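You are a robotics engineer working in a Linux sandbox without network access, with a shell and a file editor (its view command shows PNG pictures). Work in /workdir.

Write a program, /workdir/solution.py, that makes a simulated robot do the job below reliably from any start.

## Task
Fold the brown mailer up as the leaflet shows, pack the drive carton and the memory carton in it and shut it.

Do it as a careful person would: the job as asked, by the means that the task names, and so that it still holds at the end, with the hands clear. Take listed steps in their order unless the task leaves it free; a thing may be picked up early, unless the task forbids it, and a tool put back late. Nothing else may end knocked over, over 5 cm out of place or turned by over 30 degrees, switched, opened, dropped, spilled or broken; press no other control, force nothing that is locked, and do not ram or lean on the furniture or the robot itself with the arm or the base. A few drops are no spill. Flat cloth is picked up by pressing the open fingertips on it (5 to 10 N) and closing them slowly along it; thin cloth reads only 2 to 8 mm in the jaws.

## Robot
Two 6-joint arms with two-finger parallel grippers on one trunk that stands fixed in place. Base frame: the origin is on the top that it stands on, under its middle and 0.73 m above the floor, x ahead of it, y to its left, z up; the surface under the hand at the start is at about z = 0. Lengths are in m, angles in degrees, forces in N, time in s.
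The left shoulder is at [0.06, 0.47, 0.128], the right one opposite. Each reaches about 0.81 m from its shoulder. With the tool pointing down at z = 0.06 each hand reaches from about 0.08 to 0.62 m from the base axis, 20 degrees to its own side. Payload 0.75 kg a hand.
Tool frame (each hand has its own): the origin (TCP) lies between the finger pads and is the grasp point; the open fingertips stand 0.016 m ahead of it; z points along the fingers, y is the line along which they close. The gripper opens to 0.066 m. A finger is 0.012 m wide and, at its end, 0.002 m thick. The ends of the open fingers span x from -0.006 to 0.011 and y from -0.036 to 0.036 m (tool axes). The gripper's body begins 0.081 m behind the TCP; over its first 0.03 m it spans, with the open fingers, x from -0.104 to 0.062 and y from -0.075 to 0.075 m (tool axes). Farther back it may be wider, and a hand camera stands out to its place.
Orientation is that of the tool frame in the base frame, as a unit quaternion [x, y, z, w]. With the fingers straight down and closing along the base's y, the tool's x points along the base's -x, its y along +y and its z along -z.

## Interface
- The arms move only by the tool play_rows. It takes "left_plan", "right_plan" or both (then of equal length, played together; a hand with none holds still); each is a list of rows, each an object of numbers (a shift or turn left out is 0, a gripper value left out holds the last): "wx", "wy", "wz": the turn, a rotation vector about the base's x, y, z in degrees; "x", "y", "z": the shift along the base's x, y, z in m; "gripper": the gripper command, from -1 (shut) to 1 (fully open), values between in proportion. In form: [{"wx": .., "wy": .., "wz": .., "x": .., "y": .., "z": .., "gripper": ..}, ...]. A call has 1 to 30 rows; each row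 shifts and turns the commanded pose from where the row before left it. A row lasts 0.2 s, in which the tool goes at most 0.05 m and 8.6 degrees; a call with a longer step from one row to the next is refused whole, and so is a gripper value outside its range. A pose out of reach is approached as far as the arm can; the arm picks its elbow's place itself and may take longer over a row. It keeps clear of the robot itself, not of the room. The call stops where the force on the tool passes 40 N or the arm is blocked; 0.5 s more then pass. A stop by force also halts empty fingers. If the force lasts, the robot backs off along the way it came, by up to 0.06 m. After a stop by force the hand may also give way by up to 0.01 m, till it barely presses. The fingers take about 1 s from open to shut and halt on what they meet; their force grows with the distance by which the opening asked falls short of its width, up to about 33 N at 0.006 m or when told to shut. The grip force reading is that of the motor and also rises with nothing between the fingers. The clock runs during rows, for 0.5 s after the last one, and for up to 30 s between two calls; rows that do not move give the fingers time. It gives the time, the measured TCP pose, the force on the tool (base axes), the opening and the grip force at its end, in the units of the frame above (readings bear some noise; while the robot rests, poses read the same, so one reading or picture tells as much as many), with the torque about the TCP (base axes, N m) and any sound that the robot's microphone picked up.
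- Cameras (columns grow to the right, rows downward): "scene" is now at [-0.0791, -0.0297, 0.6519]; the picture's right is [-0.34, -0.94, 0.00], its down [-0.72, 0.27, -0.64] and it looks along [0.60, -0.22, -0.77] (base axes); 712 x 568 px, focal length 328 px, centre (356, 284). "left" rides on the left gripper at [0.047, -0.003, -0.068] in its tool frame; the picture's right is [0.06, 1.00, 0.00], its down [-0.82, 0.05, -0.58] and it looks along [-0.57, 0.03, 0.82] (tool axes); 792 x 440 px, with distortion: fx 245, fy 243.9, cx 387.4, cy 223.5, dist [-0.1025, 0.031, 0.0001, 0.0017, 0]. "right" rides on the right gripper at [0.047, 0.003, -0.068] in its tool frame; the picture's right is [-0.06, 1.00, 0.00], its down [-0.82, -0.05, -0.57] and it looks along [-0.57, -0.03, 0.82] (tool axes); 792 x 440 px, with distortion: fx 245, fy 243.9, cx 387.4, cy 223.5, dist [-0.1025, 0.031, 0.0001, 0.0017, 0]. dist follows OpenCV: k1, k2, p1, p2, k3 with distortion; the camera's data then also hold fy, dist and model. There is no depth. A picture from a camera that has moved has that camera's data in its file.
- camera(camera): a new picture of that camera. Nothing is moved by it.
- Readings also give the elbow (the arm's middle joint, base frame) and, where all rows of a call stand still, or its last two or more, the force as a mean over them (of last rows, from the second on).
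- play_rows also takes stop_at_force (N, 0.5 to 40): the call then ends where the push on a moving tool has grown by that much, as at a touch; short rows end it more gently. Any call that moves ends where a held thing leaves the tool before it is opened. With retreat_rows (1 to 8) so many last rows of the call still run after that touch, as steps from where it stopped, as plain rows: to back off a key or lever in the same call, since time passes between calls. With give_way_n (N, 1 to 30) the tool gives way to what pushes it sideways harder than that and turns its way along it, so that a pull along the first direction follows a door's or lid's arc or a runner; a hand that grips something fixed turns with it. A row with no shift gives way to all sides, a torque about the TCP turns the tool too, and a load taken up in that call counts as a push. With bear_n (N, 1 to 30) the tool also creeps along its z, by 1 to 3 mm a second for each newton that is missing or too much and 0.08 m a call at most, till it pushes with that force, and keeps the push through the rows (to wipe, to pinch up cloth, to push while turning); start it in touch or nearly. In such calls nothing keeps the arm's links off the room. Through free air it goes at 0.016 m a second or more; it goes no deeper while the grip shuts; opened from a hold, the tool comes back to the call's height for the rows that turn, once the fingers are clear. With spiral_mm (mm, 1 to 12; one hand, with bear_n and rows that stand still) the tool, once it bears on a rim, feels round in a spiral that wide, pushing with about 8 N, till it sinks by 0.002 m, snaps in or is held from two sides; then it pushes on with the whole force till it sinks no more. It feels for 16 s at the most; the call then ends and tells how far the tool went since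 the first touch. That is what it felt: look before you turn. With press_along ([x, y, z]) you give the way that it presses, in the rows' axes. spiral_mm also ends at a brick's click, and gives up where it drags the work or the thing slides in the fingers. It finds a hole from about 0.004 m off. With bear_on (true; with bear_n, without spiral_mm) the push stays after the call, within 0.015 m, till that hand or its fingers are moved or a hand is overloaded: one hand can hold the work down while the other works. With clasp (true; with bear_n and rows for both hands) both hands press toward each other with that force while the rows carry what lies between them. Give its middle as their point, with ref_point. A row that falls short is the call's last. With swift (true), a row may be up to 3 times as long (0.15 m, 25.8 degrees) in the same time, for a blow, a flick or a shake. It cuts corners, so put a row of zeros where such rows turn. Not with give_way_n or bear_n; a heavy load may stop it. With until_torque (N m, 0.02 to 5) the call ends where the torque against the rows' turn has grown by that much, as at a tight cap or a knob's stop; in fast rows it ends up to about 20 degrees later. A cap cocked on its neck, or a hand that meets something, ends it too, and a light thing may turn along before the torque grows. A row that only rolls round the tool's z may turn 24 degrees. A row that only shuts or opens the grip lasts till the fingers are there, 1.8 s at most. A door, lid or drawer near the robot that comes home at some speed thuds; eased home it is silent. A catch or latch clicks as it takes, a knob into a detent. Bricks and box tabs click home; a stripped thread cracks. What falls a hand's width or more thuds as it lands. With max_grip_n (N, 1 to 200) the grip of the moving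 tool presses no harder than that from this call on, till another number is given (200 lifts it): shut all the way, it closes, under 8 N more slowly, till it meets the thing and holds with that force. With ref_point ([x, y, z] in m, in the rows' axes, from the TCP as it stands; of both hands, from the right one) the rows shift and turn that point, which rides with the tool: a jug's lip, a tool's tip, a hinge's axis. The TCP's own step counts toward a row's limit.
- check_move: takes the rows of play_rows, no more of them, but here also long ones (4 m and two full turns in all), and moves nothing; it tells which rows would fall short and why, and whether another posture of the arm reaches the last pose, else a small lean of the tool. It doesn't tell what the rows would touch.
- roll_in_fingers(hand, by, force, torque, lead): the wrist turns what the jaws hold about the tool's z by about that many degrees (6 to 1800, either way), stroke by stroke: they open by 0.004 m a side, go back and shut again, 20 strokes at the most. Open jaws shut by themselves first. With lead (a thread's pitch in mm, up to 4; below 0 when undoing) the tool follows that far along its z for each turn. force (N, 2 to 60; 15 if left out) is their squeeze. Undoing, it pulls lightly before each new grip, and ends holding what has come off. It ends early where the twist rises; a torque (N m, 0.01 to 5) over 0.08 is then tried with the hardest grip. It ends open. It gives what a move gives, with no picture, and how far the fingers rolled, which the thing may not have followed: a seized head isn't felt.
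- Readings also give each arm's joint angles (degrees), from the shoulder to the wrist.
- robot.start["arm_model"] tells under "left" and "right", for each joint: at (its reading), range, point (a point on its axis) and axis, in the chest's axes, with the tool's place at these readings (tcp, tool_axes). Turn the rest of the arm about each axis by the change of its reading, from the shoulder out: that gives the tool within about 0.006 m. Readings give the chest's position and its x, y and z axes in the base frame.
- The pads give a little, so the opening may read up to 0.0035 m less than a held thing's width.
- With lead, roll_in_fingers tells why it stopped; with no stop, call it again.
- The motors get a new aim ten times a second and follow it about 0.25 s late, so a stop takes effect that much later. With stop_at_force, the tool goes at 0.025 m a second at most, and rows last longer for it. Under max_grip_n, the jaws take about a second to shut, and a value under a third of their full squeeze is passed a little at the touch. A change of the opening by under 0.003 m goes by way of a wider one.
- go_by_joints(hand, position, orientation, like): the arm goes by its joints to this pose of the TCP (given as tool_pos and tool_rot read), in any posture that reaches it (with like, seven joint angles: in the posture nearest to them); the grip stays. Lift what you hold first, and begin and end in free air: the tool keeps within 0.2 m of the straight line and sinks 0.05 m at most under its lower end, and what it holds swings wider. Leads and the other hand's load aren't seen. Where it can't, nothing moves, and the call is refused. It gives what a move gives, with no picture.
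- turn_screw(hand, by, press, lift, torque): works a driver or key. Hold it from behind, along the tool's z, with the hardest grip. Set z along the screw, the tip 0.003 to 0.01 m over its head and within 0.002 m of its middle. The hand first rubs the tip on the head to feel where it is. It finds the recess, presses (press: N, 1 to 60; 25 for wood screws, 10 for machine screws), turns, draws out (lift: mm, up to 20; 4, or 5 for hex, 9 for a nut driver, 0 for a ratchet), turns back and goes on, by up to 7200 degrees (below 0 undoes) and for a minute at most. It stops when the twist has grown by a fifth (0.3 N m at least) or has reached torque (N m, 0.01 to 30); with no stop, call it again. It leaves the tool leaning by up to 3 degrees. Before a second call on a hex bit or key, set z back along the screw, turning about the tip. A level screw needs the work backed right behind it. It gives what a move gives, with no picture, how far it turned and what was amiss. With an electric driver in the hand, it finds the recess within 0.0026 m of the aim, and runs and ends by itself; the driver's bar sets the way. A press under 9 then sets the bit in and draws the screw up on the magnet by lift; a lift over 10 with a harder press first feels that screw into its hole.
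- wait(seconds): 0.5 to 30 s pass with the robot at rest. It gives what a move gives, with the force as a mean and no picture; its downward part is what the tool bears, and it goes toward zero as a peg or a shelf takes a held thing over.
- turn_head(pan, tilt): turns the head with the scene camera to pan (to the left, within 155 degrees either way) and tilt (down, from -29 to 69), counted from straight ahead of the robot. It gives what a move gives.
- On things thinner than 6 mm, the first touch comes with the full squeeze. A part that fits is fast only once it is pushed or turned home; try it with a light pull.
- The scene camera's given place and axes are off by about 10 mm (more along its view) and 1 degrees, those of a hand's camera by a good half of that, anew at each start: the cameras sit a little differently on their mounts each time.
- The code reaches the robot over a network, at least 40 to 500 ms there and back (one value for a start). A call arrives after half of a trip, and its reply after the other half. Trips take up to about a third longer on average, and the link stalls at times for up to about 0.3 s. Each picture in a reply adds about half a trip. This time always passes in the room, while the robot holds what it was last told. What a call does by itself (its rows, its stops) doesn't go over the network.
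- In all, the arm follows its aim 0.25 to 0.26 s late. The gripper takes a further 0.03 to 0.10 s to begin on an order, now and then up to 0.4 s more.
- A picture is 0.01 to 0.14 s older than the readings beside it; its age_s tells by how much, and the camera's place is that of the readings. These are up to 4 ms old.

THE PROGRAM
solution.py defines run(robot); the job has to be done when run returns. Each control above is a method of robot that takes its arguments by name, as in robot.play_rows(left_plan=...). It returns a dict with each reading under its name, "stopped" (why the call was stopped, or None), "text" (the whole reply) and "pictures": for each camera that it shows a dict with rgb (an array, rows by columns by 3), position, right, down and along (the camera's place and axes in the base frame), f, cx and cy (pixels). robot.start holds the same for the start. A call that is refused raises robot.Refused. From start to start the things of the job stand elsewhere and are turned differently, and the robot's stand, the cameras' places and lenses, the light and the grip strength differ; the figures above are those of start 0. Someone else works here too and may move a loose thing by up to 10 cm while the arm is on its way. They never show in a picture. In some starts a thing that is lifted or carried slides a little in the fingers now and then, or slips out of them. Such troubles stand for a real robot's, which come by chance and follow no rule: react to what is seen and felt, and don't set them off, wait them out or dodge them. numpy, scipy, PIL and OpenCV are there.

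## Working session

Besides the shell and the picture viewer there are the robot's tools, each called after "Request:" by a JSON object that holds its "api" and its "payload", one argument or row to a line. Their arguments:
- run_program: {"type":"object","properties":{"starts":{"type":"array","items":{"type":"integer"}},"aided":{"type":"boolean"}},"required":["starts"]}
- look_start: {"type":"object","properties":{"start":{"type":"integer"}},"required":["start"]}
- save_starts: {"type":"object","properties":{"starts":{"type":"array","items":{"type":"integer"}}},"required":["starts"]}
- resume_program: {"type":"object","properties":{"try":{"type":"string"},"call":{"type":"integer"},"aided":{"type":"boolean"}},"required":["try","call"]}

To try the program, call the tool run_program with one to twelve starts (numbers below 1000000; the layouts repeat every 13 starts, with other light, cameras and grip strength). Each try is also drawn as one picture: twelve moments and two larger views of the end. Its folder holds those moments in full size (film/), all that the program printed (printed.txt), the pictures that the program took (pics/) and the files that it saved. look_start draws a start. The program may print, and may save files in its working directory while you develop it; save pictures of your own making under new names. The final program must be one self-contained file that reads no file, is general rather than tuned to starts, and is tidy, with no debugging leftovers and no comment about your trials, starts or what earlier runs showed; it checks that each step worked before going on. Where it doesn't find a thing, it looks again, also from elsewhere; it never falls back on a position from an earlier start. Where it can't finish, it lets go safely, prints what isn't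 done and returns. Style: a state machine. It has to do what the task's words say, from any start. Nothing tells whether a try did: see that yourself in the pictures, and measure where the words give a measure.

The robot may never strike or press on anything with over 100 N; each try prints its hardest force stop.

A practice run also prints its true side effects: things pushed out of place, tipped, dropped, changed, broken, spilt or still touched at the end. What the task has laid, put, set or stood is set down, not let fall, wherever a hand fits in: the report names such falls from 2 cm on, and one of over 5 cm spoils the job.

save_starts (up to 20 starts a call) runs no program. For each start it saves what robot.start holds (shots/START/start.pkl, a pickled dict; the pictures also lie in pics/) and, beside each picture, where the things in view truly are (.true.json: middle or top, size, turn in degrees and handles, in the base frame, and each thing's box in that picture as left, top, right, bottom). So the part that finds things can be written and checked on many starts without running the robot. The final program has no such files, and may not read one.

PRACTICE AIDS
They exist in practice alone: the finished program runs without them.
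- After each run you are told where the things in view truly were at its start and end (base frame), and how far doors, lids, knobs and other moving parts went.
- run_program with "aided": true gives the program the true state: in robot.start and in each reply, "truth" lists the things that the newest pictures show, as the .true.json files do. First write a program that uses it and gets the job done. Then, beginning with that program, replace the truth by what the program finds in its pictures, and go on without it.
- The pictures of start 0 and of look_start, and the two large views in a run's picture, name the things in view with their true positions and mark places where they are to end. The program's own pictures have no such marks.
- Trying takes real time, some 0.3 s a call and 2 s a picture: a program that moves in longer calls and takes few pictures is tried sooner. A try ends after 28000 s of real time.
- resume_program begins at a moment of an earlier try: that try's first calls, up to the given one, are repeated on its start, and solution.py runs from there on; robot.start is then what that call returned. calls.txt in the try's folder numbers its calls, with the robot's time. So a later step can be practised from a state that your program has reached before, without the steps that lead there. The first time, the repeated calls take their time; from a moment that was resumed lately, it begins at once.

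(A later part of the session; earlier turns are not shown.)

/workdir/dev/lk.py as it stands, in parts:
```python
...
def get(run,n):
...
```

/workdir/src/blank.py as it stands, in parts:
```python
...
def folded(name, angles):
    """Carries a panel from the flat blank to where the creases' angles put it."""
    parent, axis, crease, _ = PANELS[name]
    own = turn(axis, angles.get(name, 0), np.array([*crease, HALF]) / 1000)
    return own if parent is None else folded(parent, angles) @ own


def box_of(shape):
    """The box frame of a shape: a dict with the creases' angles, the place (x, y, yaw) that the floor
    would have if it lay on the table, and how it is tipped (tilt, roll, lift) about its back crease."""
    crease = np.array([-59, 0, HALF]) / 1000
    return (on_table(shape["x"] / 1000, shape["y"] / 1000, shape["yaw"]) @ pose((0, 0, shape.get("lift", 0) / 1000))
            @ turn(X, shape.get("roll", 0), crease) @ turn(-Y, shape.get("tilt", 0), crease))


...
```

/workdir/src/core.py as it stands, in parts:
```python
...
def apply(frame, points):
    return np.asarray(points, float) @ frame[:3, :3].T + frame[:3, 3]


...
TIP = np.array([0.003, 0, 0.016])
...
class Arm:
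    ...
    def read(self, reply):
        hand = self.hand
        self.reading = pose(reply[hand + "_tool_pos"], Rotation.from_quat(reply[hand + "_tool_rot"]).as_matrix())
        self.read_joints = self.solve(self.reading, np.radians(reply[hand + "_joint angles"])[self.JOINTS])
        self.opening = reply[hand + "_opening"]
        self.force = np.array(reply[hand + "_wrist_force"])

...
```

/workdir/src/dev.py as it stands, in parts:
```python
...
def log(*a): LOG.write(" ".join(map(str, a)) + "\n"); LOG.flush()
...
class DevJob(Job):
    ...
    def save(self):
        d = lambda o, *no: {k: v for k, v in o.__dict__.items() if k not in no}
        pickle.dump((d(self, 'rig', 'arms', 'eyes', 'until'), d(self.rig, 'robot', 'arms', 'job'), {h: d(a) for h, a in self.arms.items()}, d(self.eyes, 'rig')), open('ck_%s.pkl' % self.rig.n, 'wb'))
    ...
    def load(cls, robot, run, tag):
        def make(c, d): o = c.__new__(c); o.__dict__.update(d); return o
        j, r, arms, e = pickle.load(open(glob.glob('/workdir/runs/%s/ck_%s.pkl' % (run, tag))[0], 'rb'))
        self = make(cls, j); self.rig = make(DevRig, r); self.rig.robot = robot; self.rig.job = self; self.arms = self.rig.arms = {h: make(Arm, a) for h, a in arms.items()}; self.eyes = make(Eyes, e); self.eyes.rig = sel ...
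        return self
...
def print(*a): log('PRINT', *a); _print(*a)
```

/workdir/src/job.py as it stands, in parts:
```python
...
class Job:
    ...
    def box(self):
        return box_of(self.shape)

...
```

```bash
cd /workdir && for s in 4 10; do echo "### $s"; sed -E 's/  */ /g; s/\[ /[/g' runs/086_start$s/log.txt | cut -c1-250 | sed -n '/== roll_inner/,/== fold_ears/p' | head -42; done
```

```text
### 4
118 == roll_inner clock 284
120 mv roll_inner+6 R[-2 -192 44] e[0 0 1] F[6 1 2] o49.7
121 mv roll_inner+9 R[1 -117 61] e[2 4 -2] F[7 -13 5] o49.5
122 mv roll_inner+11 L[52 44 51] e[17 -6 4] r[-2 -2 2] F[19 0 -2] o2.9/23
123 look roll_inner+11 fit 1.21 (393 57 y1.8 t89 l-1 r1) err [0 0 -1] [1 1 -1] F=92/82 B=90/89 r.be=90/90 r.S=90/89
125 fine roll_inner+12 2 L[59 40 32]F[18 2 -4]o3 R[-1 -116 55]F[8 -23 6]o49 (393 60 y1.7 t90 l-1 r-0) r.fe=92 r.top=11
127 fine roll_inner+12 4 L[59 43 31]F[18 4 -2]o3 R[-10 -111 55]F[9 -29 3]o47 (394 61 y1.1 t90 l-1 r-0) r.fe=106 r.be=106 r.top=27
129 fine roll_inner+12 6 L[59 46 29]F[16 4 -1]o3 R[-7 -87 65]F[5 -14 4]o50 (395 61 y-0.6 t90 l-1 r-0) r.be=100 r.top=50 r.in=8
131 fine roll_inner+12 8 L[59 46 29]F[18 5 -3]o3 R[-5 -76 63]F[6 -14 3]o50 (395 61 y-0.6 t90 l-1 r-0) r.be=98 r.top=61 r.in=10
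133 fine roll_inner+12 10 L[59 46 29]F[18 5 -2]o3 R[-4 -72 58]F[5 -16 5]o50 (395 61 y-0.6 t90 l-1 r-0) r.be=95 r.top=64 r.in=21
135 fine roll_inner+12 12 L[59 46 29]F[17 6 -3]o3 R[-4 -71 56]F[7 -18 5]o51 (395 62 y0.0 t90 l-1 r-0) r.be=92 r.in=26
135 mv roll_inner+12 R[-4 -71 56] e[1 6 -3] F[7 -18 5] o50.7
136 look roll_inner+13 fit 1.18 (395 60 y-0.2 t89 l-1 r1) err [-1 0 0] [0 1 -1] F=92/84 r.top=65/71 r.in=26/21
137 !! roll_inner+14 stopped in row 7 (right hand): the held thing left the tool [] [0.8 0.6 1.3] [1. 1.3 0.6]
138 !! roll_inner+14 stopped in row 3 (right hand): the held thing left the tool [] [1.1 -4. 1.6] [0.6 -8.9 0.2]
139 mv roll_inner+14 R[-11 -81 17] e[1 1 -13] F[-3 -2 -2] o36.8
140 look roll_inner+15 fit 1.15 (404 68 y6.4 t90 l-1 r1) err [-1 -1 -1] [0 2 -1] F=91/83 l.S=-2/0 r.fe=90/90 r.w=-2/0 r.top=64/81 r.in=74/40
141 !! roll_inner+16 stopped in row 4 (right hand): the held thing left the tool [] [0.3 1.5 2.2] [2.3 -2. 0.7]
144 mv roll_inner+16 R[-16 -88 12] e[2 1 0] F[5 -12 6] o23.1
145 mv roll_inner+17 R[-24 -99 32] e[-6 -4 0] F[-9 11 -5] o11.6/1
146 look roll_inner+18 fit 1.03 (399 65 y7.6 t89 l-2 r0) err [-1 -2 0] [0 2 -1] F=91/82 l.S=-7/0 r.top=60/78 r.in=119/100
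147 mv seat_tabs+3 R[-24 -94 30] e[-6 -3 1] F[-3 14 -4] o8.1/23
148 mv seat_tabs+4 R[-24 -94 31] e[-6 -3 2] F[-4 10 -3] o8.3/10
151 fine seat_tabs+6 4 L[60 39 36]F[18 4 -4]o4 R[-23 -96 32]F[4 -15 4]o11 (398 66 y7.5 t91 l1 r-1)
154 fine seat_tabs+6 8 L[60 39 36]F[18 2 -3]o4 R[-23 -98 33]F[3 -16 5]o17 (398 66 y7.5 t91 l1 r-1)
157 fine seat_tabs+6 12 L[60 39 36]F[18 2 -2]o4 R[-23 -98 33]F[4 -13 5]o17 (398 66 y7.5 t91 l1 r-1)
157 mv seat_tabs+6 R[-23 -98 33] e[0 1 2] F[4 -13 5] o17.0
160 fine seat_tabs+8 4 L[60 39 36]F[18 2 -3]o4 R[-30 -98 31]F[-9 15 -3]o20 (398 66 y7.5 t91 l1 r-1) r.in=117
163 fine seat_tabs+8 8 L[60 39 36]F[18 2 -3]o4 R[-30 -98 30]F[-8 17 -3]o20 (398 66 y7.5 t91 l1 r-1) r.top=59
163 mv seat_tabs+8 R[-30 -98 30] e[-6 -4 0] F[-8 17 -3] o19.7
163 == hand_over clock 351
167 mv hand_over+2 R[-9 -95 15] e[1 -1 1] F[4 4 -2] o24.4
168 mv hand_over+3 R[-9 -96 16] e[1 -1 2] F[4 4 -3] o7.9/23
169 mv hand_over+5 L[43 40 37] e[0 -7 5] r[-1 2 2] F[5 -4 0] o40.5
170 mv hand_over+6 L[49 89 99] e[3 0 -1] r[0 0 0] F[-10 -13 1] o40.5
171 mv hand_over+7 L[131 231 31] e[1 -2 2] r[1 1 -1] F[-9 7 8] o40.5
172 look hand_over+9 fit 1.18 (397 64 y7.9 t91 l-1 r1) err [-2 -1 -2] [0 0 -1] F=91/81 l.S=-1/0
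173 mv hand_over+11 R[-41 -140 62] e[6 1 1] r[-1 0 1] F[3 -10 14] o8.3/23
174 look hand_over+12 fit 1.23 (312 2 y-0.9 t-1 l1 r0) err [1 0 -1] [0 1 0] F=91/82
174 == fold_ears clock 376
191 == roll_inner clock 427
193 mv roll_inner+6 L[-3 192 43] e[-1 0 1] F[8 -3 -1] o49.5
### 10
134 == roll_inner clock 274
137 mv roll_inner+6 R[-3 -192 42] e[-1 0 0] F[1 6 -1] o49.5
138 mv roll_inner+9 R[-3 -121 62] e[-2 0 -1] F[6 -10 3] o49.4
139 mv roll_inner+11 L[51 45 46] e[11 -6 12] r[-4 1 -2] F[23 0 3] o2.6/26
140 look roll_inner+11 fit 1.19 (374 52 y-0.1 t89 l0 r0) err [1 0 0] [0 1 0] F=92/83 B=90/89 r.be=89/90 r.S=88/89
142 fine roll_inner+12 2 L[58 44 26]F[23 1 -1]o3 R[0 -116 56]F[6 -16 -1]o49 (372 54 y0.0 t90 l-1 r-0) r.S=90 r.top=4
144 fine roll_inner+12 4 L[58 45 25]F[23 4 1]o3 R[-10 -113 57]F[8 -26 -1]o48 (372 53 y-0.6 t90 l-1 r-0) r.fe=93 r.be=93 r.top=12
146 fine roll_inner+12 6 L[58 49 22]F[23 4 0]o3 R[-15 -103 59]F[6 -31 4]o48 (374 55 y-2.9 t90 l-1 r-0) r.fe=107 r.be=106 r.top=43 r.in=4
148 fine roll_inner+12 8 L[58 49 22]F[22 4 -1]o3 R[-10 -84 67]F[5 -15 2]o49 (374 55 y-2.9 t90 l-1 r-0) r.fe=98 r.be=96 r.top=54 r.in=10
150 fine roll_inner+12 10 L[58 49 22]F[23 5 -1]o3 R[-9 -80 64]F[5 -13 2]o51 (374 55 y-2.9 t90 l-1 r-0) r.be=92 r.top=64 r.in=13
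152 fine roll_inner+12 12 L[58 49 22]F[23 5 -1]o3 R[-10 -78 62]F[6 -15 2]o50 (374 55 y-2.9 t90 l-1 r-0) r.be=90 r.top=66 r.in=19
152 mv roll_inner+12 R[-10 -78 62] e[-5 -1 3] F[6 -15 2] o50.5
153 look roll_inner+13 fit 1.21 (375 54 y-2.7 t89 l0 r1) err [1 0 1] [1 1 -1] F=92/87 r.in=19/13
154 mv roll_inner+14 R[-15 -83 34] e[-4 -2 4] F[4 -12 3] o35.1
155 look roll_inner+15 fit 1.16 (377 55 y-1.8 t89 l0 r1) err [1 0 0] [0 1 -1] F=91/85 r.fe=90/90 r.top=66/81 r.in=75/41
157 mv roll_inner+16 R[-17 -88 11] e[1 1 -1] F[0 -11 2] o22.9
158 mv roll_inner+17 R[-22 -97 28] e[-4 -2 -4] F[-8 19 -4] o12.2
159 look roll_inner+18 fit 1.21 (376 53 y-2.2 t90 l-0 r1) err [-1 0 0] [0 0 -1] F=91/86 r.top=62/78 r.in=118/100
160 mv seat_tabs+3 R[-22 -95 29] e[-4 -2 -1] F[-3 17 -2] o8.0/26
161 mv seat_tabs+4 R[-22 -95 29] e[-4 -2 -1] F[-3 18 -2] o8.7/12
164 fine seat_tabs+6 4 L[58 42 28]F[21 2 -1]o3 R[-22 -98 30]F[5 -17 3]o11 (370 50 y-2.9 t90 l1 r-0)
167 fine seat_tabs+6 8 L[58 42 28]F[21 1 -2]o3 R[-22 -100 30]F[5 -18 3]o16 (370 50 y-2.9 t90 l1 r-0)
170 fine seat_tabs+6 12 L[58 42 28]F[20 2 -1]o3 R[-22 -100 31]F[4 -19 3]o17 (370 50 y-2.9 t90 l1 r-0)
170 mv seat_tabs+6 R[-22 -100 31] e[0 1 1] F[4 -19 3] o17.0
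173 fine seat_tabs+8 4 L[58 42 28]F[21 2 -2]o3 R[-28 -100 27]F[-8 18 -1]o20 (370 50 y-2.9 t90 l1 r-0) r.top=58
176 fine seat_tabs+8 8 L[58 42 28]F[21 2 -2]o3 R[-27 -98 28]F[-7 17 1]o20 (370 50 y-2.9 t90 l1 r-0) r.top=56 r.in=117
176 mv seat_tabs+8 R[-27 -98 28] e[-6 -2 -1] F[-7 17 1] o20.1
176 == hand_over clock 322
180 mv hand_over+2 R[-10 -95 14] e[0 -1 0] F[5 6 -1] o24.2
181 mv hand_over+3 R[-11 -97 14] e[-1 -2 0] F[7 0 1] o8.0/26
182 mv hand_over+5 L[40 44 29] e[-5 -4 11] r[-4 3 -2] F[7 -3 -1] o39.9
183 mv hand_over+6 L[49 79 93] e[2 1 0] r[1 0 0] F[-5 -8 -2] o39.6
184 mv hand_over+7 L[123 231 44] e[-4 0 1] r[3 4 -2] F[-7 5 8] o39.6
185 look hand_over+9 fit 1.19 (371 51 y-1.5 t90 l0 r1) err [0 0 0] [0 0 -1] F=91/83 r.top=60/80 r.in=120/100
186 mv hand_over+11 R[-49 -145 9] e[2 -1 -2] r[-1 0 -1] F[3 -14 12] o8.0/26
187 look hand_over+12 fit 1.25 (315 1 y-0.5 t-1 l1 r-0) err [1 0 0] [0 1 1] F=91/84
187 == fold_ears clock 343
207 == roll_inner clock 390
210 mv roll_inner+6 L[-1 190 41] e[1 -2 -1] F[-2 -6 -2] o50.1
211 mv roll_inner+9 L[-3 121 61] e[-1 1 -2] F[6 10 3] o50.1
212 mv roll_inner+11 R[-13 -97 16] e[9 0 2] r[0 -1 -1] F[12 4 3] o8.2/26
213 mv roll_inner+11 R[-11 -97 9] e[12 0 0] r[0 -1 -1] F[15 -1 2] o8.2/26
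```

```bash
cd /workdir && cat > dev/hf.py <<'E'
import sys,glob,pickle,numpy as np
src=''.join(open('/workdir/src/%s.py'%n).read() for n in ('core','blank','see','job')); exec(src)
for run in sorted(sum([glob.glob('/workdir/runs/%s*'%a) for a in sys.argv[1:]],[])):
    out=[]
    for f in sorted(glob.glob(run+'/look_*.pkl')):
        d=pickle.load(open(f,'rb'))
        if not d['holder'] or d['holder'][0]!='front' or 'x' not in d['true'] or 'front' not in d['true']: continue
        T=d['true']; box=d['gauge']@box_of(T); tool=d['holder'][2]; l=np.linalg.inv(box)@tool; y=l[:3,1]*np.sign(l[0,1])
        Fh=90+np.degrees(np.arctan2(y[2],y[0])); g=np.linalg.inv(box@folded('front',T))@tool; p=apply(g,TIP)*1e3
        out.append('%s t%.0f F%.0f h%.0f e%.0f (%.0f %.0f %.0f)'%(d['where'][:4]+d['where'].split('+')[1],T['tilt'],T['front'],Fh,d['shape']['front'],p[0]-59,p[1],np.degrees(np.arctan2(g[1,2],-g[0,2]))))
    print(run[-11:],' | '.join(out[1:2]+out[3:9]))
E
python3 dev/hf.py 085 086
```

```text
085_start10 rais17 t0 F92 h93 e89 (22 45 -27) | lay_6 t77 F90 h88 e89 (21 45 -26) | lay_9 t78 F82 h81 e82 (23 45 -26) | rais14 t78 F84 h81 e82 (22 45 -26) | roll11 t91 F89 h87 e82 (21 44 -26)
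085_start11 
085_start12 rais17 t0 F93 h93 e93 (29 40 -29) | lay_6 t79 F89 h88 e87 (30 39 -27) | lay_9 t78 F84 h82 e81 (30 39 -27) | rais14 t78 F85 h82 e82 (30 40 -27) | roll11 t89 F92 h90 e84 (30 40 -28) | roll13 t89 F92 h90 e87 (30 40 -28) | roll15 t91 F90 h88 e84 (31 39 -34)
/085_start2 
/085_start3 rais17 t0 F92 h90 e91 (20 43 -28) | lay_6 t86 F83 h79 e83 (21 41 -27) | lay_9 t79 F80 h77 e80 (21 42 -27) | rais14 t80 F82 h77 e79 (20 41 -27) | roll11 t91 F91 h86 e83 (21 41 -28) | roll13 t90 F92 h88 e86 (21 42 -25) | roll15 t90 F91 h87 e86 (21 42 -27)
/085_start5 rais17 t0 F93 h95 e93 (23 42 -28) | lay_6 t77 F88 h87 e89 (23 41 -26) | lay_9 t79 F81 h78 e81 (22 41 -26) | rais14 t79 F83 h78 e83 (23 41 -26) | roll11 t90 F87 h85 e81 (22 42 -27) | roll13 t90 F88 h85 e82 (22 41 -22) | roll15 t90 F88 h87 e83 (23 40 -26)
/085_start7 rais17 t0 F93 h93 e92 (23 41 -28) | lay_6 t82 F85 h85 e86 (23 41 -27) | lay_9 t79 F81 h79 e80 (23 41 -27) | rais14 t79 F82 h79 e82 (23 41 -27) | roll11 t90 F90 h88 e86 (22 41 -28) | roll13 t90 F90 h88 e88 (23 41 -26) | roll15 t90 F89 h87 e88 (23 41 -28)
/085_start9 rais17 t0 F92 h93 e91 (21 46 -27) | lay_6 t75 F90 h89 e88 (21 45 -26) | lay_9 t79 F84 h81 e82 (20 45 -27) | rais14 t79 F85 h81 e83 (21 45 -27) | roll11 t89 F90 h89 e84 (22 45 -27) | roll13 t90 F91 h88 e85 (21 45 -26) | roll15 t89 F91 h90 e84 (22 45 -29)
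/086_start1 rais17 t0 F93 h93 e93 (31 42 -29) | lay_6 t72 F92 h95 e89 (31 42 -28) | lay_9 t78 F88 h86 e86 (31 42 -28) | rais14 t78 F90 h86 e87 (31 42 -28) | roll11 t88 F92 h91 e89 (32 42 -28) | roll13 t90 F92 h90 e90 (30 42 -29) | roll15 t91 F91 h88 e88 (31 42 -32)
086_start10 rais17 t0 F92 h93 e90 (24 45 -28) | lay_6 t72 F92 h92 e90 (24 44 -27) | lay_9 t79 F86 h81 e84 (24 44 -27) | rais14 t79 F87 h82 e84 (24 44 -27) | roll11 t90 F92 h87 e83 (23 44 -28) | roll13 t90 F92 h87 e87 (24 44 -24) | roll15 t90 F91 h87 e85 (24 44 -25)
/086_start4 rais17 t0 F93 h96 e92 (31 40 -29) | lay_6 t76 F92 h94 e90 (29 39 -28) | lay_9 t79 F86 h83 e85 (29 39 -28) | rais14 t79 F88 h83 e85 (30 39 -28) | roll11 t90 F92 h88 e82 (28 39 -28) | roll13 t90 F92 h88 e84 (29 39 -25) | roll15 t92 F91 h86 e83 (29 39 -32)
/086_start5 rais17 t0 F93 h95 e93 (20 44 -28) | lay_6 t73 F92 h92 e93 (19 43 -28) | lay_9 t79 F82 h80 e82 (19 43 -27) | rais14 t79 F83 h80 e84 (19 43 -27) | roll11 t90 F88 h86 e80 (19 43 -27) | roll13 t90 F89 h87 e82 (18 42 -22) | roll15 t90 F91 h88 e82 (18 43 -24)
/086_start9 
```

```bash
cd /workdir && cat > dev/tt.py <<'E'
import sys,glob,pickle,numpy as np
for run in sorted(sum([glob.glob('/workdir/runs/%s*'%a) for a in sys.argv[1:]],[])):
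    out={-1:[],1:[]}; side=-1
    for f in sorted(glob.glob(run+'/look_*.pkl')):
        d=pickle.load(open(f,'rb')); T=d['true']; w=d['where']
        if w.startswith('fold_ears') and out[-1]: side=1
        if w[:4] in('roll','seat') or w in ('hand_over+9','set_down+4'): out[side].append('F%.0f B%.0f %.0f/%.0f'%(T.get('front',0),T.get('back',0),T.get(('top',side),-1),T.get(('inner',side),-1)))
    for s in out:
        if out[s]: print(run[-11:],'RL'[s>0],' | '.join(out[s]))
E
python3 dev/tt.py 084 085 086
```

```text
/084_start0 R F90 B91 7/5 | F90 B91 72/10 | F90 B90 100/29 | F89 B91 71/110 | F89 B91 80/101
/084_start0 L F0 B0 3/2 | F0 B0 75/10 | F0 B0 92/33 | F0 B0 70/107 | F85 B90 80/-1
/084_start1 R F92 B90 5/3 | F92 B90 66/20 | F91 B90 72/60 | F91 B91 70/110 | F90 B90 80/101
/084_start1 L F0 B90 3/2 | F0 B90 76/10 | F0 B90 91/34 | F0 B90 70/108
/084_start4 R F91 B91 2/-3
/084_start6 R F92 B92 -3/-8
085_start10 R F89 B91 2/1
085_start12 R F92 B89 5/2 | F92 B90 66/25 | F90 B91 68/59 | F90 B91 69/109 | F83 B90 74/106
085_start12 L F0 B89 5/3 | F0 B89 70/10 | F0 B88 86/34 | F0 B89 69/109 | F83 B89 76/-1
/085_start3 R F91 B91 2/1 | F92 B90 65/21 | F91 B90 61/73 | F91 B91 68/110 | F83 B91 65/115
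/085_start5 R F87 B90 3/1 | F88 B90 74/10 | F88 B90 99/25 | F89 B91 69/109 | F87 B91 82/98
/085_start5 L F0 B90 7/4 | F0 B90 74/10 | F0 B90 89/34 | F0 B90 74/106
/085_start7 R F90 B90 2/1 | F90 B90 78/10 | F89 B90 98/38 | F89 B91 69/109 | F89 B91 82/99
/085_start9 R F90 B89 3/1 | F91 B90 76/10 | F91 B90 99/27 | F91 B91 82/98 | F90 B91 82/98
/085_start9 L F0 B90 4/3 | F0 B90 72/10 | F0 B90 88/33 | F0 B90 71/109
/086_start1 R F92 B88 8/3 | F92 B90 66/21 | F91 B91 66/61 | F90 B91 79/102 | F91 B91 81/99
/086_start1 L F0 B90 4/2 | F0 B90 77/10 | F0 B90 99/27 | F0 B90 70/108
086_start10 R F92 B90 2/1 | F92 B90 66/19 | F91 B90 66/75 | F91 B90 62/118 | F91 B90 60/120
086_start10 L F0 B89 4/3 | F0 B89 73/10 | F0 B89 100/21 | F0 B89 75/105 | F88 B89 82/-1
/086_start4 R F92 B90 4/2 | F92 B90 65/26 | F91 B91 64/74 | F91 B91 60/119 | F91 B91 60/120
/086_start4 L F0 B88 7/4 | F0 B88 70/10 | F0 B88 100/15 | F0 B88 71/104
/086_start5 R F88 B90 3/2 | F89 B90 76/10 | F91 B90 99/29 | F91 B91 69/110 | F88 B91 83/98
/086_start5 L F0 B91 5/3 | F0 B91 73/10 | F0 B91 89/30 | F0 B91 69/110 | F84 B91 74/105
```

```bash
cd /workdir && sed -E 's/  */ /g; s/\[ /[/g' runs/085_start7/log.txt | cut -c1-250 | sed -n '/== hand_over/,$p' | head -20; grep -h "look fold_ears" runs/08[456]*/log.txt | sed -E 's/  */ /g; s/\[ /[/g; s/look fold_ears.[0-9]* //' | cut -c1-150
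```

```text
152 == hand_over clock 366
156 mv hand_over+2 R[-4 -91 13] e[6 3 -1] F[-1 -9 4] o23.9
157 mv hand_over+3 R[-3 -93 11] e[7 1 -3] F[1 -8 2] o8.6/30
158 mv hand_over+5 L[43 47 31] e[3 -3 3] r[-1 1 2] F[4 -2 0] o40.3
159 mv hand_over+6 L[48 91 93] e[3 -1 -3] r[0 0 0] F[-9 -11 0] o40.3
160 mv hand_over+7 L[130 235 43] e[1 -3 4] r[1 1 -1] F[-6 7 7] o40.3
161 look hand_over+9 fit 1.18 (408 65 y6.8 t91 l1 r0) err [-1 0 -2] [0 0 0] r.top=82/80 r.in=99/100
162 mv hand_over+11 R[-46 -149 69] e[6 1 -2] r[-1 0 1] F[1 -11 14] o7.9/30
163 look hand_over+12 fit 1.20 (310 -2 y-0.8 t1 l1 r-1) err [3 1 -4] [-1 -1 0]
163 == fold_ears clock 388
165 mv push_ear+12 L[-93 126 43] e[0 -2 1] F[-10 7 3] o0.0
167 mv push_ear+14 L[-37 62 34] e[1 -1 -4] F[0 2 -8] o0.0
168 mv push_ear+15 L[-26 169 51] e[-1 -1 1] F[10 -6 -6] o0.0
169 mv push_ear+12 L[83 127 39] e[2 0 -1] F[-11 7 3] o0.0
170 mv push_ear+14 L[40 65 37] e[-1 3 -2] F[-12 11 3] o0.0
171 mv push_ear+15 L[21 172 48] e[-4 2 -2] F[9 -7 -6] o0.0
172 mv fold_ears+8 L[-6 203 73] e[-6 -2 -2] F[9 -7 -3] o65.6
174 look fold_ears+9 fit 1.15 (308 -3 y-1.0 t-2 l6 r-1) err [1 1 1] [0 3 0] F=86/86 l.fe=?/79 l.be=78/58 l.S=1/0
176 mv push_ear+12 L[-98 128 39] e[-3 1 -1] F[1 -2 7] o0.0
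177 mv push_ear+14 L[-38 62 40] e[2 0 1] F[2 0 1] o0.0
91 fit 1.17 (304 63 y-1.7 t1 l0 r-0) err [0 -1 0] [0 -1 0] B=42/43 r.fe=23/24 r.be=-2/0
103 fit 1.11 (304 62 y-1.0 t0 l1 r0) err [0 -1 1] [0 0 0] r.fe=129/82 r.be=85/83
162 fit 1.17 (317 1 y-2.1 t-0 l2 r-0) err [0 0 1] [0 0 0] F=85/85 l.fe=?/88 l.be=?/77 l.S=0/0
105 fit 1.22 (310 63 y2.0 t-0 l0 r0) err [0 0 0] [0 0 0] B=34/33 r.fe=87/84 r.be=79/77
159 fit 1.20 (313 -1 y-0.9 t0 l3 r-0) err [0 1 1] [0 1 0] F=85/86 l.fe=?/87 l.be=?/76 l.S=1/0
101 fit 1.18 (309 63 y1.6 t-0 l1 r0) err [0 0 0] [0 0 0] B=40/39 r.fe=87/83 r.be=80/78
110 fit 1.19 (315 60 y0.5 t-0 l0 r0) err [0 0 -1] [0 0 0] B=34/32 r.fe=91/84 r.be=80/79
100 fit 1.16 (307 63 y1.8 t-0 l0 r0) err [1 0 0] [0 0 0] B=35/34 r.fe=85/84 r.be=78/77
101 fit 1.23 (308 59 y1.5 t-0 l1 r-0) err [0 0 1] [0 0 0] B=43/41 r.fe=91/83 r.be=80/81
88 fit 1.23 (308 63 y1.3 t0 l0 r-0) err [0 -1 0] [0 0 0] B=35/34 r.fe=88/84 r.be=78/78
145 fit 1.20 (310 2 y-0.4 t-0 l3 r-0) err [0 0 1] [0 1 0] B=83/83 l.fe=?/82 l.be=79/80 l.S=0/0
114 fit 1.15 (307 63 y0.1 t-1 l2 r0) err [0 0 1] [0 1 0] B=40/39 r.fe=85/80 r.be=80/79
166 fit 1.09 (316 4 y-2.1 t0 l5 r-2) err [1 3 1] [0 2 0] l.fe=?/82 l.be=?/24 l.S=1/0
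173 fit 1.12 (314 3 y-1.3 t-0 l4 r-1) err [2 2 1] [0 2 0] l.fe=?/84 l.be=?/28
180 fit 1.09 (314 4 y-1.3 t-0 l4 r-1) err [1 3 2] [-1 1 0] l.fe=?/83 l.be=?/27
94 fit 1.10 (307 61 y2.4 t-0 l2 r-0) err [0 -1 1] [0 0 0] B=49/47 r.fe=130/83 r.be=77/74
150 fit 1.17 (313 4 y-1.5 t-0 l2 r-0) err [0 0 1] [0 0 0] F=84/84 l.fe=?/87 l.be=?/80 l.S=0/0
117 fit 1.13 (305 61 y1.1 t1 l1 r-1) err [-1 -1 2] [-1 -1 0] B=36/36 r.fe=89/81 r.be=79/79
174 fit 1.15 (308 -3 y-1.0 t-2 l6 r-1) err [1 1 1] [0 3 0] F=86/86 l.fe=?/79 l.be=78/58 l.S=1/0
181 fit 1.14 (306 -2 y-0.4 t-2 l5 r-1) err [1 1 1] [0 3 0] l.fe=59/61 l.be=?/57
188 fit 1.17 (305 -2 y-0.1 t-2 l4 r-1) err [1 1 1] [0 3 0] l.fe=59/62 l.be=?/72
92 fit 1.20 (306 59 y1.1 t0 l1 r-0) err [1 0 0] [0 0 0] B=50/49 r.fe=88/85 r.be=80/78
144 fit 1.18 (312 -1 y-0.9 t1 l4 r-1) err [1 0 2] [0 1 0] F=84/86 l.fe=?/80 l.be=?/52 l.S=1/0
151 fit 1.19 (310 -1 y-0.3 t-0 l4 r-1) err [1 0 2] [0 1 0] l.fe=?/62 l.be=?/52
158 fit 1.22 (310 -1 y-0.2 t-1 l3 r-1) err [1 0 1] [0 2 0] l.fe=?/79 l.be=?/78
103 fit 1.20 (313 63 y1.7 t-0 l1 r-0) err [1 0 0] [0 0 0] B=33/32 r.fe=87/80 r.be=78/78
185 fit 1.19 (316 -0 y-1.9 t0 l2 r-0) err [0 1 1] [0 1 0] l.fe=?/77 l.be=84/77
122 fit 1.21 (309 58 y1.7 t0 l0 r-0) err [0 -1 0] [0 0 0] B=45/45 r.fe=88/85 r.be=79/80
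198 fit 1.15 (317 2 y-1.2 t-1 l2 r-0) err [1 0 0] [0 1 0] l.fe=?/77 l.be=?/72
106 fit 1.15 (312 64 y2.6 t-0 l-0 r0) err [0 0 -1] [0 0 0] B=33/32 r.fe=133/84 r.be=78/77
184 fit 1.16 (313 2 y-2.1 t-2 l3 r-0) err [0 0 0] [0 2 -1] l.fe=?/91 l.be=80/76
88 fit 1.06 (301 64 y-2.0 t0 l1 r0) err [-1 0 0] [0 0 0] r.fe=91/78 r.be=69/71
173 fit 1.16 (317 -1 y-1.7 t1 l2 r-0) err [-1 -1 2] [0 0 0] l.fe=?/81 l.be=86/75
```

```bash
cd /workdir && cat dev/lk.py; python3 dev/lk.py 085_start7 174
```

```text
"""replays a look offline: lk.py run_dir call"""
import sys; sys.path.insert(0,'/workdir/dev')
from vt import *
def get(run,n):
    d=pickle.load(open(glob.glob('/workdir/runs/%s*/look_%03d.pkl'%(run,n))[0],'rb')); R=glob.glob('/workdir/runs/%s*'%run)[0]
    cams=[int(l.split()[0]) for l in open(R+'/calls.txt') if 'camera' in l]; fs=sorted(f for f in glob.glob(R+'/pics/*.png') if '/000_' not in f)
    if 'cameras' in d: fs=fs[len(fs)-len(cams):] if len(fs)>len(cams) else fs
    k=len(d.get('cameras',[])) or 1+len(d['hands']); ck=sorted(glob.glob(R+'/ck_*.pkl'),key=lambda f:int(f.split('_')[-1][:-4])); n0=int(ck[0].split('_')[-1][:-4]); cams=[c for c in cams if c>n0]
    i=cams.index(n); fs=fs[len(fs)-len(cams):]; views=[S.View(load(f)) for f in fs[i-k+1:i+1]]
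    for j,v in enumerate(views):
        if 'cameras' in d: v.camera=d['cameras'][j]
        elif j==0: v.camera=v.given@d['errors']['scene']
        else:
            h=d['hands'][j-1]; a=S.Arm.__new__(S.Arm); a.__dict__.update(pickle.load(open(ck[-1],'rb'))[2][h]); v.camera=a.chain(d['joints'][h]+a.offset)[0]@d['mounts'][h]@d['errors'][h]
    return d,views
if __name__=='__main__':
    d,views=get(sys.argv[1],int(sys.argv[2])); T={**d['shape'],**{k:v for k,v in d['true'].items() if k in S.CREASES}}
    print(d['where'],'fit',S.agreement(views,d['shape']),'true',S.agreement(views,T))
    for name,angles in (d['scan'] or {}).items():
        for v in views: print(name,[(a,int(S.evidence([v],{**d["shape"],name:a},2))) for a in angles])
    mont([draw(v,s,1.2) for s in (d['shape'],T) for v in views],len(views))
fold_ears+9 fit 1.1525208 true 0.9850465
('back ear', 1) [(0, 186), (4, 186), (8, 187), (12, 189), (16, 191), (20, 194), (24, 194), (28, 194), (32, 195), (36, 196), (40, 195), (44, 195), (48, 194), (52, 194), (56, 191), (60, 190), (64, 188), (68, 188), (72, 188), (76, 188), (80, 187), (84, 188), (88, 188), (92, 188), (96, 188)]
('back ear', 1) [(0, 162), (4, 157), (8, 160), (12, 164), (16, 158), (20, 163), (24, 160), (28, 159), (32, 160), (36, 160), (40, 160), (44, 161), (48, 162), (52, 164), (56, 165), (60, 165), (64, 165), (68, 167), (72, 165), (76, 164), (80, 163), (84, 163), (88, 162), (92, 162), (96, 162)]
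('front ear', 1) [(0, 192), (4, 192), (8, 192), (12, 193), (16, 193), (20, 193), (24, 192), (28, 193), (32, 193), (36, 193), (40, 193), (44, 193), (48, 194), (52, 193), (56, 193), (60, 192), (64, 192), (68, 192), (72, 192), (76, 192), (80, 192), (84, 192), (88, 192), (92, 192), (96, 192)]
('front ear', 1) [(0, 156), (4, 157), (8, 156), (12, 156), (16, 158), (20, 160), (24, 163), (28, 164), (32, 161), (36, 159), (40, 157), (44, 156), (48, 156), (52, 159), (56, 163), (60, 163), (64, 162), (68, 164), (72, 165), (76, 167), (80, 166), (84, 166), (88, 165), (92, 165), (96, 162)]
```

View /workdir/pics/a.png

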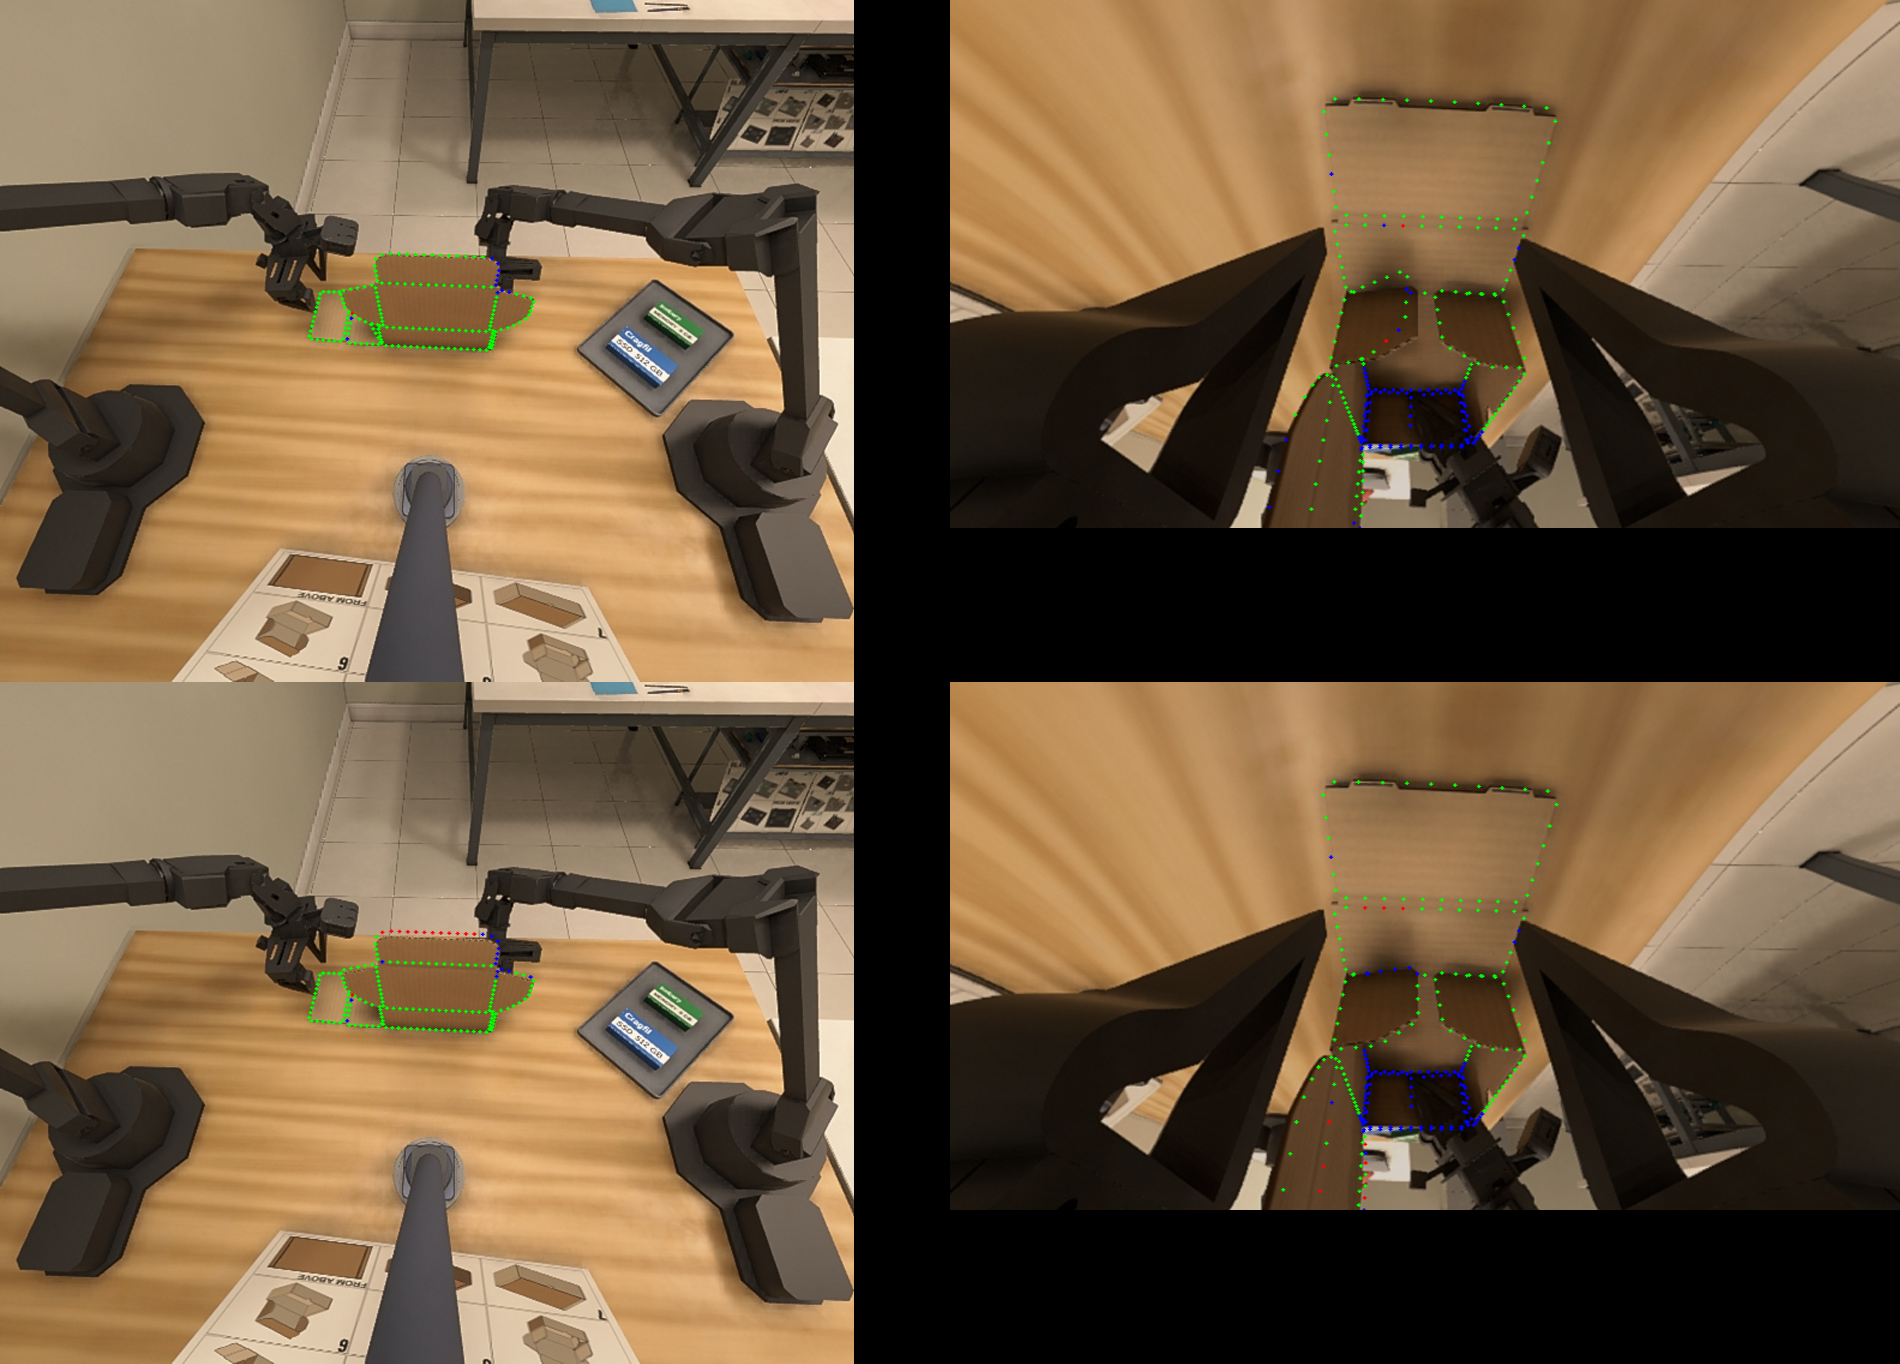

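```bash
cd /workdir && cat dev/vt.py | head -40; cat > dev/hid.py <<'E'
import sys; sys.path.insert(0,'/workdir/dev')
from lk import *
import cv2
ims=[]
for run,n in (('085_start7',174),('085_start3',166),('085_start9',144),('086_start4',184),('084_start0',91),('085_start10',101)):
    d,views=get(run,n); v=views[1]
    logs=np.log(v.rgb.astype(np.float32)+6); light=cv2.GaussianBlur((logs[...,0]+logs[...,1])/2,(0,0),1); w=cv2.GaussianBlur(logs[...,0]-logs[...,2],(0,0),1.5)
    p=np.percentile(w,85); warm=w>.55*p; m=np.median(light[warm])
    a=v.rgb[20:400,200:600]; b=cv2.applyColorMap(np.uint8(np.clip(w/p/1.6,0,1)*255),cv2.COLORMAP_JET)[20:400,200:600,::-1]; c=a.copy(); c[v.hidden[20:400,200:600]]=(0,0,255)
    print(run,'p85 %.2f'%p); ims.append(np.vstack([a,b,c]))
from PIL import Image
Image.fromarray(np.hstack(ims)).resize((1800,855)).save('/workdir/pics/a.png')
E
python3 dev/hid.py
```

```text
"""vision test helpers"""
import sys,pickle,glob,json,time,types,numpy as np,cv2
np.set_printoptions(precision=1,suppress=True,linewidth=200)
S=types.ModuleType('S'); exec(''.join(open('/workdir/src/%s.py'%n).read() for n in ('core','blank','see')),S.__dict__)
LAY=[(.326,.081,8.4),(.221,.018,-32.1),(.324,.054,-15.9),(.349,.031,18.6),(.24,.087,3.2),(.293,.042,18.6),(.252,.035,38.6),(.337,.013,11.5),(.331,.002,-7.7),(.237,.065,24.6),(.331,.054,-2.5),(.255,.075,-20.2),(.215,.014,13.2)]
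def load(f):
    c=json.load(open(f[:-4]+'.json')); c['rgb']=cv2.imread(f)[...,::-1].copy(); return c
def draw(view,shape,scale=2,box=None,camera=None):
    im=cv2.resize(view.rgb,None,fx=scale,fy=scale,interpolation=cv2.INTER_CUBIC); sk=S.Sketch(view,[(shape,view.camera if camera is None else camera)],1); w=sk.worth(np.zeros(0),0)
    for p,x in zip(view.project(sk.points),w): cv2.circle(im,tuple(np.int32((p+.5)*scale*16-8).tolist()),20,(0,255,0) if x>.1 else (255,0,0) if x<-.1 else (0,0,255),-1,cv2.LINE_AA,4)
    return im if box is None else im[int(box[1]*scale):int(box[3]*scale),int(box[0]*scale):int(box[2]*scale)]
def mont(ims,cols):
    h=max(i.shape[0] for i in ims); w=max(i.shape[1] for i in ims); W=np.zeros((h*((len(ims)+cols-1)//cols),w*cols,3),np.uint8)
    for j,im in enumerate(ims): W[h*(j//cols):h*(j//cols)+im.shape[0],w*(j%cols):w*(j%cols)+im.shape[1]]=im if im.ndim==3 else im[...,None]
    cv2.imwrite('/workdir/pics/a.png',W[...,::-1])
def nudged(cam,v): return S.pose(cam[:3,3]+v[:3],S.spin(v[3:])@cam[:3,:3])
NAMES={'front wall':'front','back wall':'back','lid':'lid','tuck flap':'flap'}
for w,sd in (('left',-1),('right',1)):
    for a,b in (('inner wall','inner'),('wall top','top'),('outer wall','outer'),('front ear','front ear'),('back ear','back ear'),('lid wing','wing')): NAMES[w+' '+a]=(b,sd)
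def shape_of(truth,last={}):
    d={t['name']:t for t in truth}; s=dict(last)
    for n,t in d.items():
        if n[13:] in NAMES: s[NAMES[n[13:]]]=t['now']
    if 'brown mailer' in d:
        m=d['brown mailer']; yaw=m['yaw']-90; ax=[t['axis'] for n,t in d.items() if n[13:] in ('front wall','back wall','lid','tuck flap')]
        s['roll']=0
        if ax:
            a=np.array(ax[0])*np.sign(ax[0][1]); yaw=np.degrees(np.arctan2(-a[0],a[1])); s['roll']=np.degrees(np.arcsin(a[2]))
        s.update(x=0,y=0,lift=0,yaw=yaw,tilt=m['tilt']); o=(np.array(m['centre'])-S.apply(S.box_of(s),(0,0,.0015)))*1e3; s.update(x=o[0],y=o[1],lift=o[2])
    return s
def scene8():
    v=S.View(load('/workdir/runs/005_start8/pics/003_scene.png')); sig=np.r_[[.01]*3,[.02]*3]; sh=dict(x=331,y=2,yaw=-7.7)
    model=lambda x:[(sh,nudged(v.given,x*sig))]
    x=S.refine([v],model,S.search([v],model,np.zeros(6),(8,5,3,2))); return model(x)[0][1]
085_start7 p85 0.79
085_start3 p85 0.59
085_start9 p85 0.58
086_start4 p85 0.58
084_start0 p85 0.62
085_start10 p85 0.59
```

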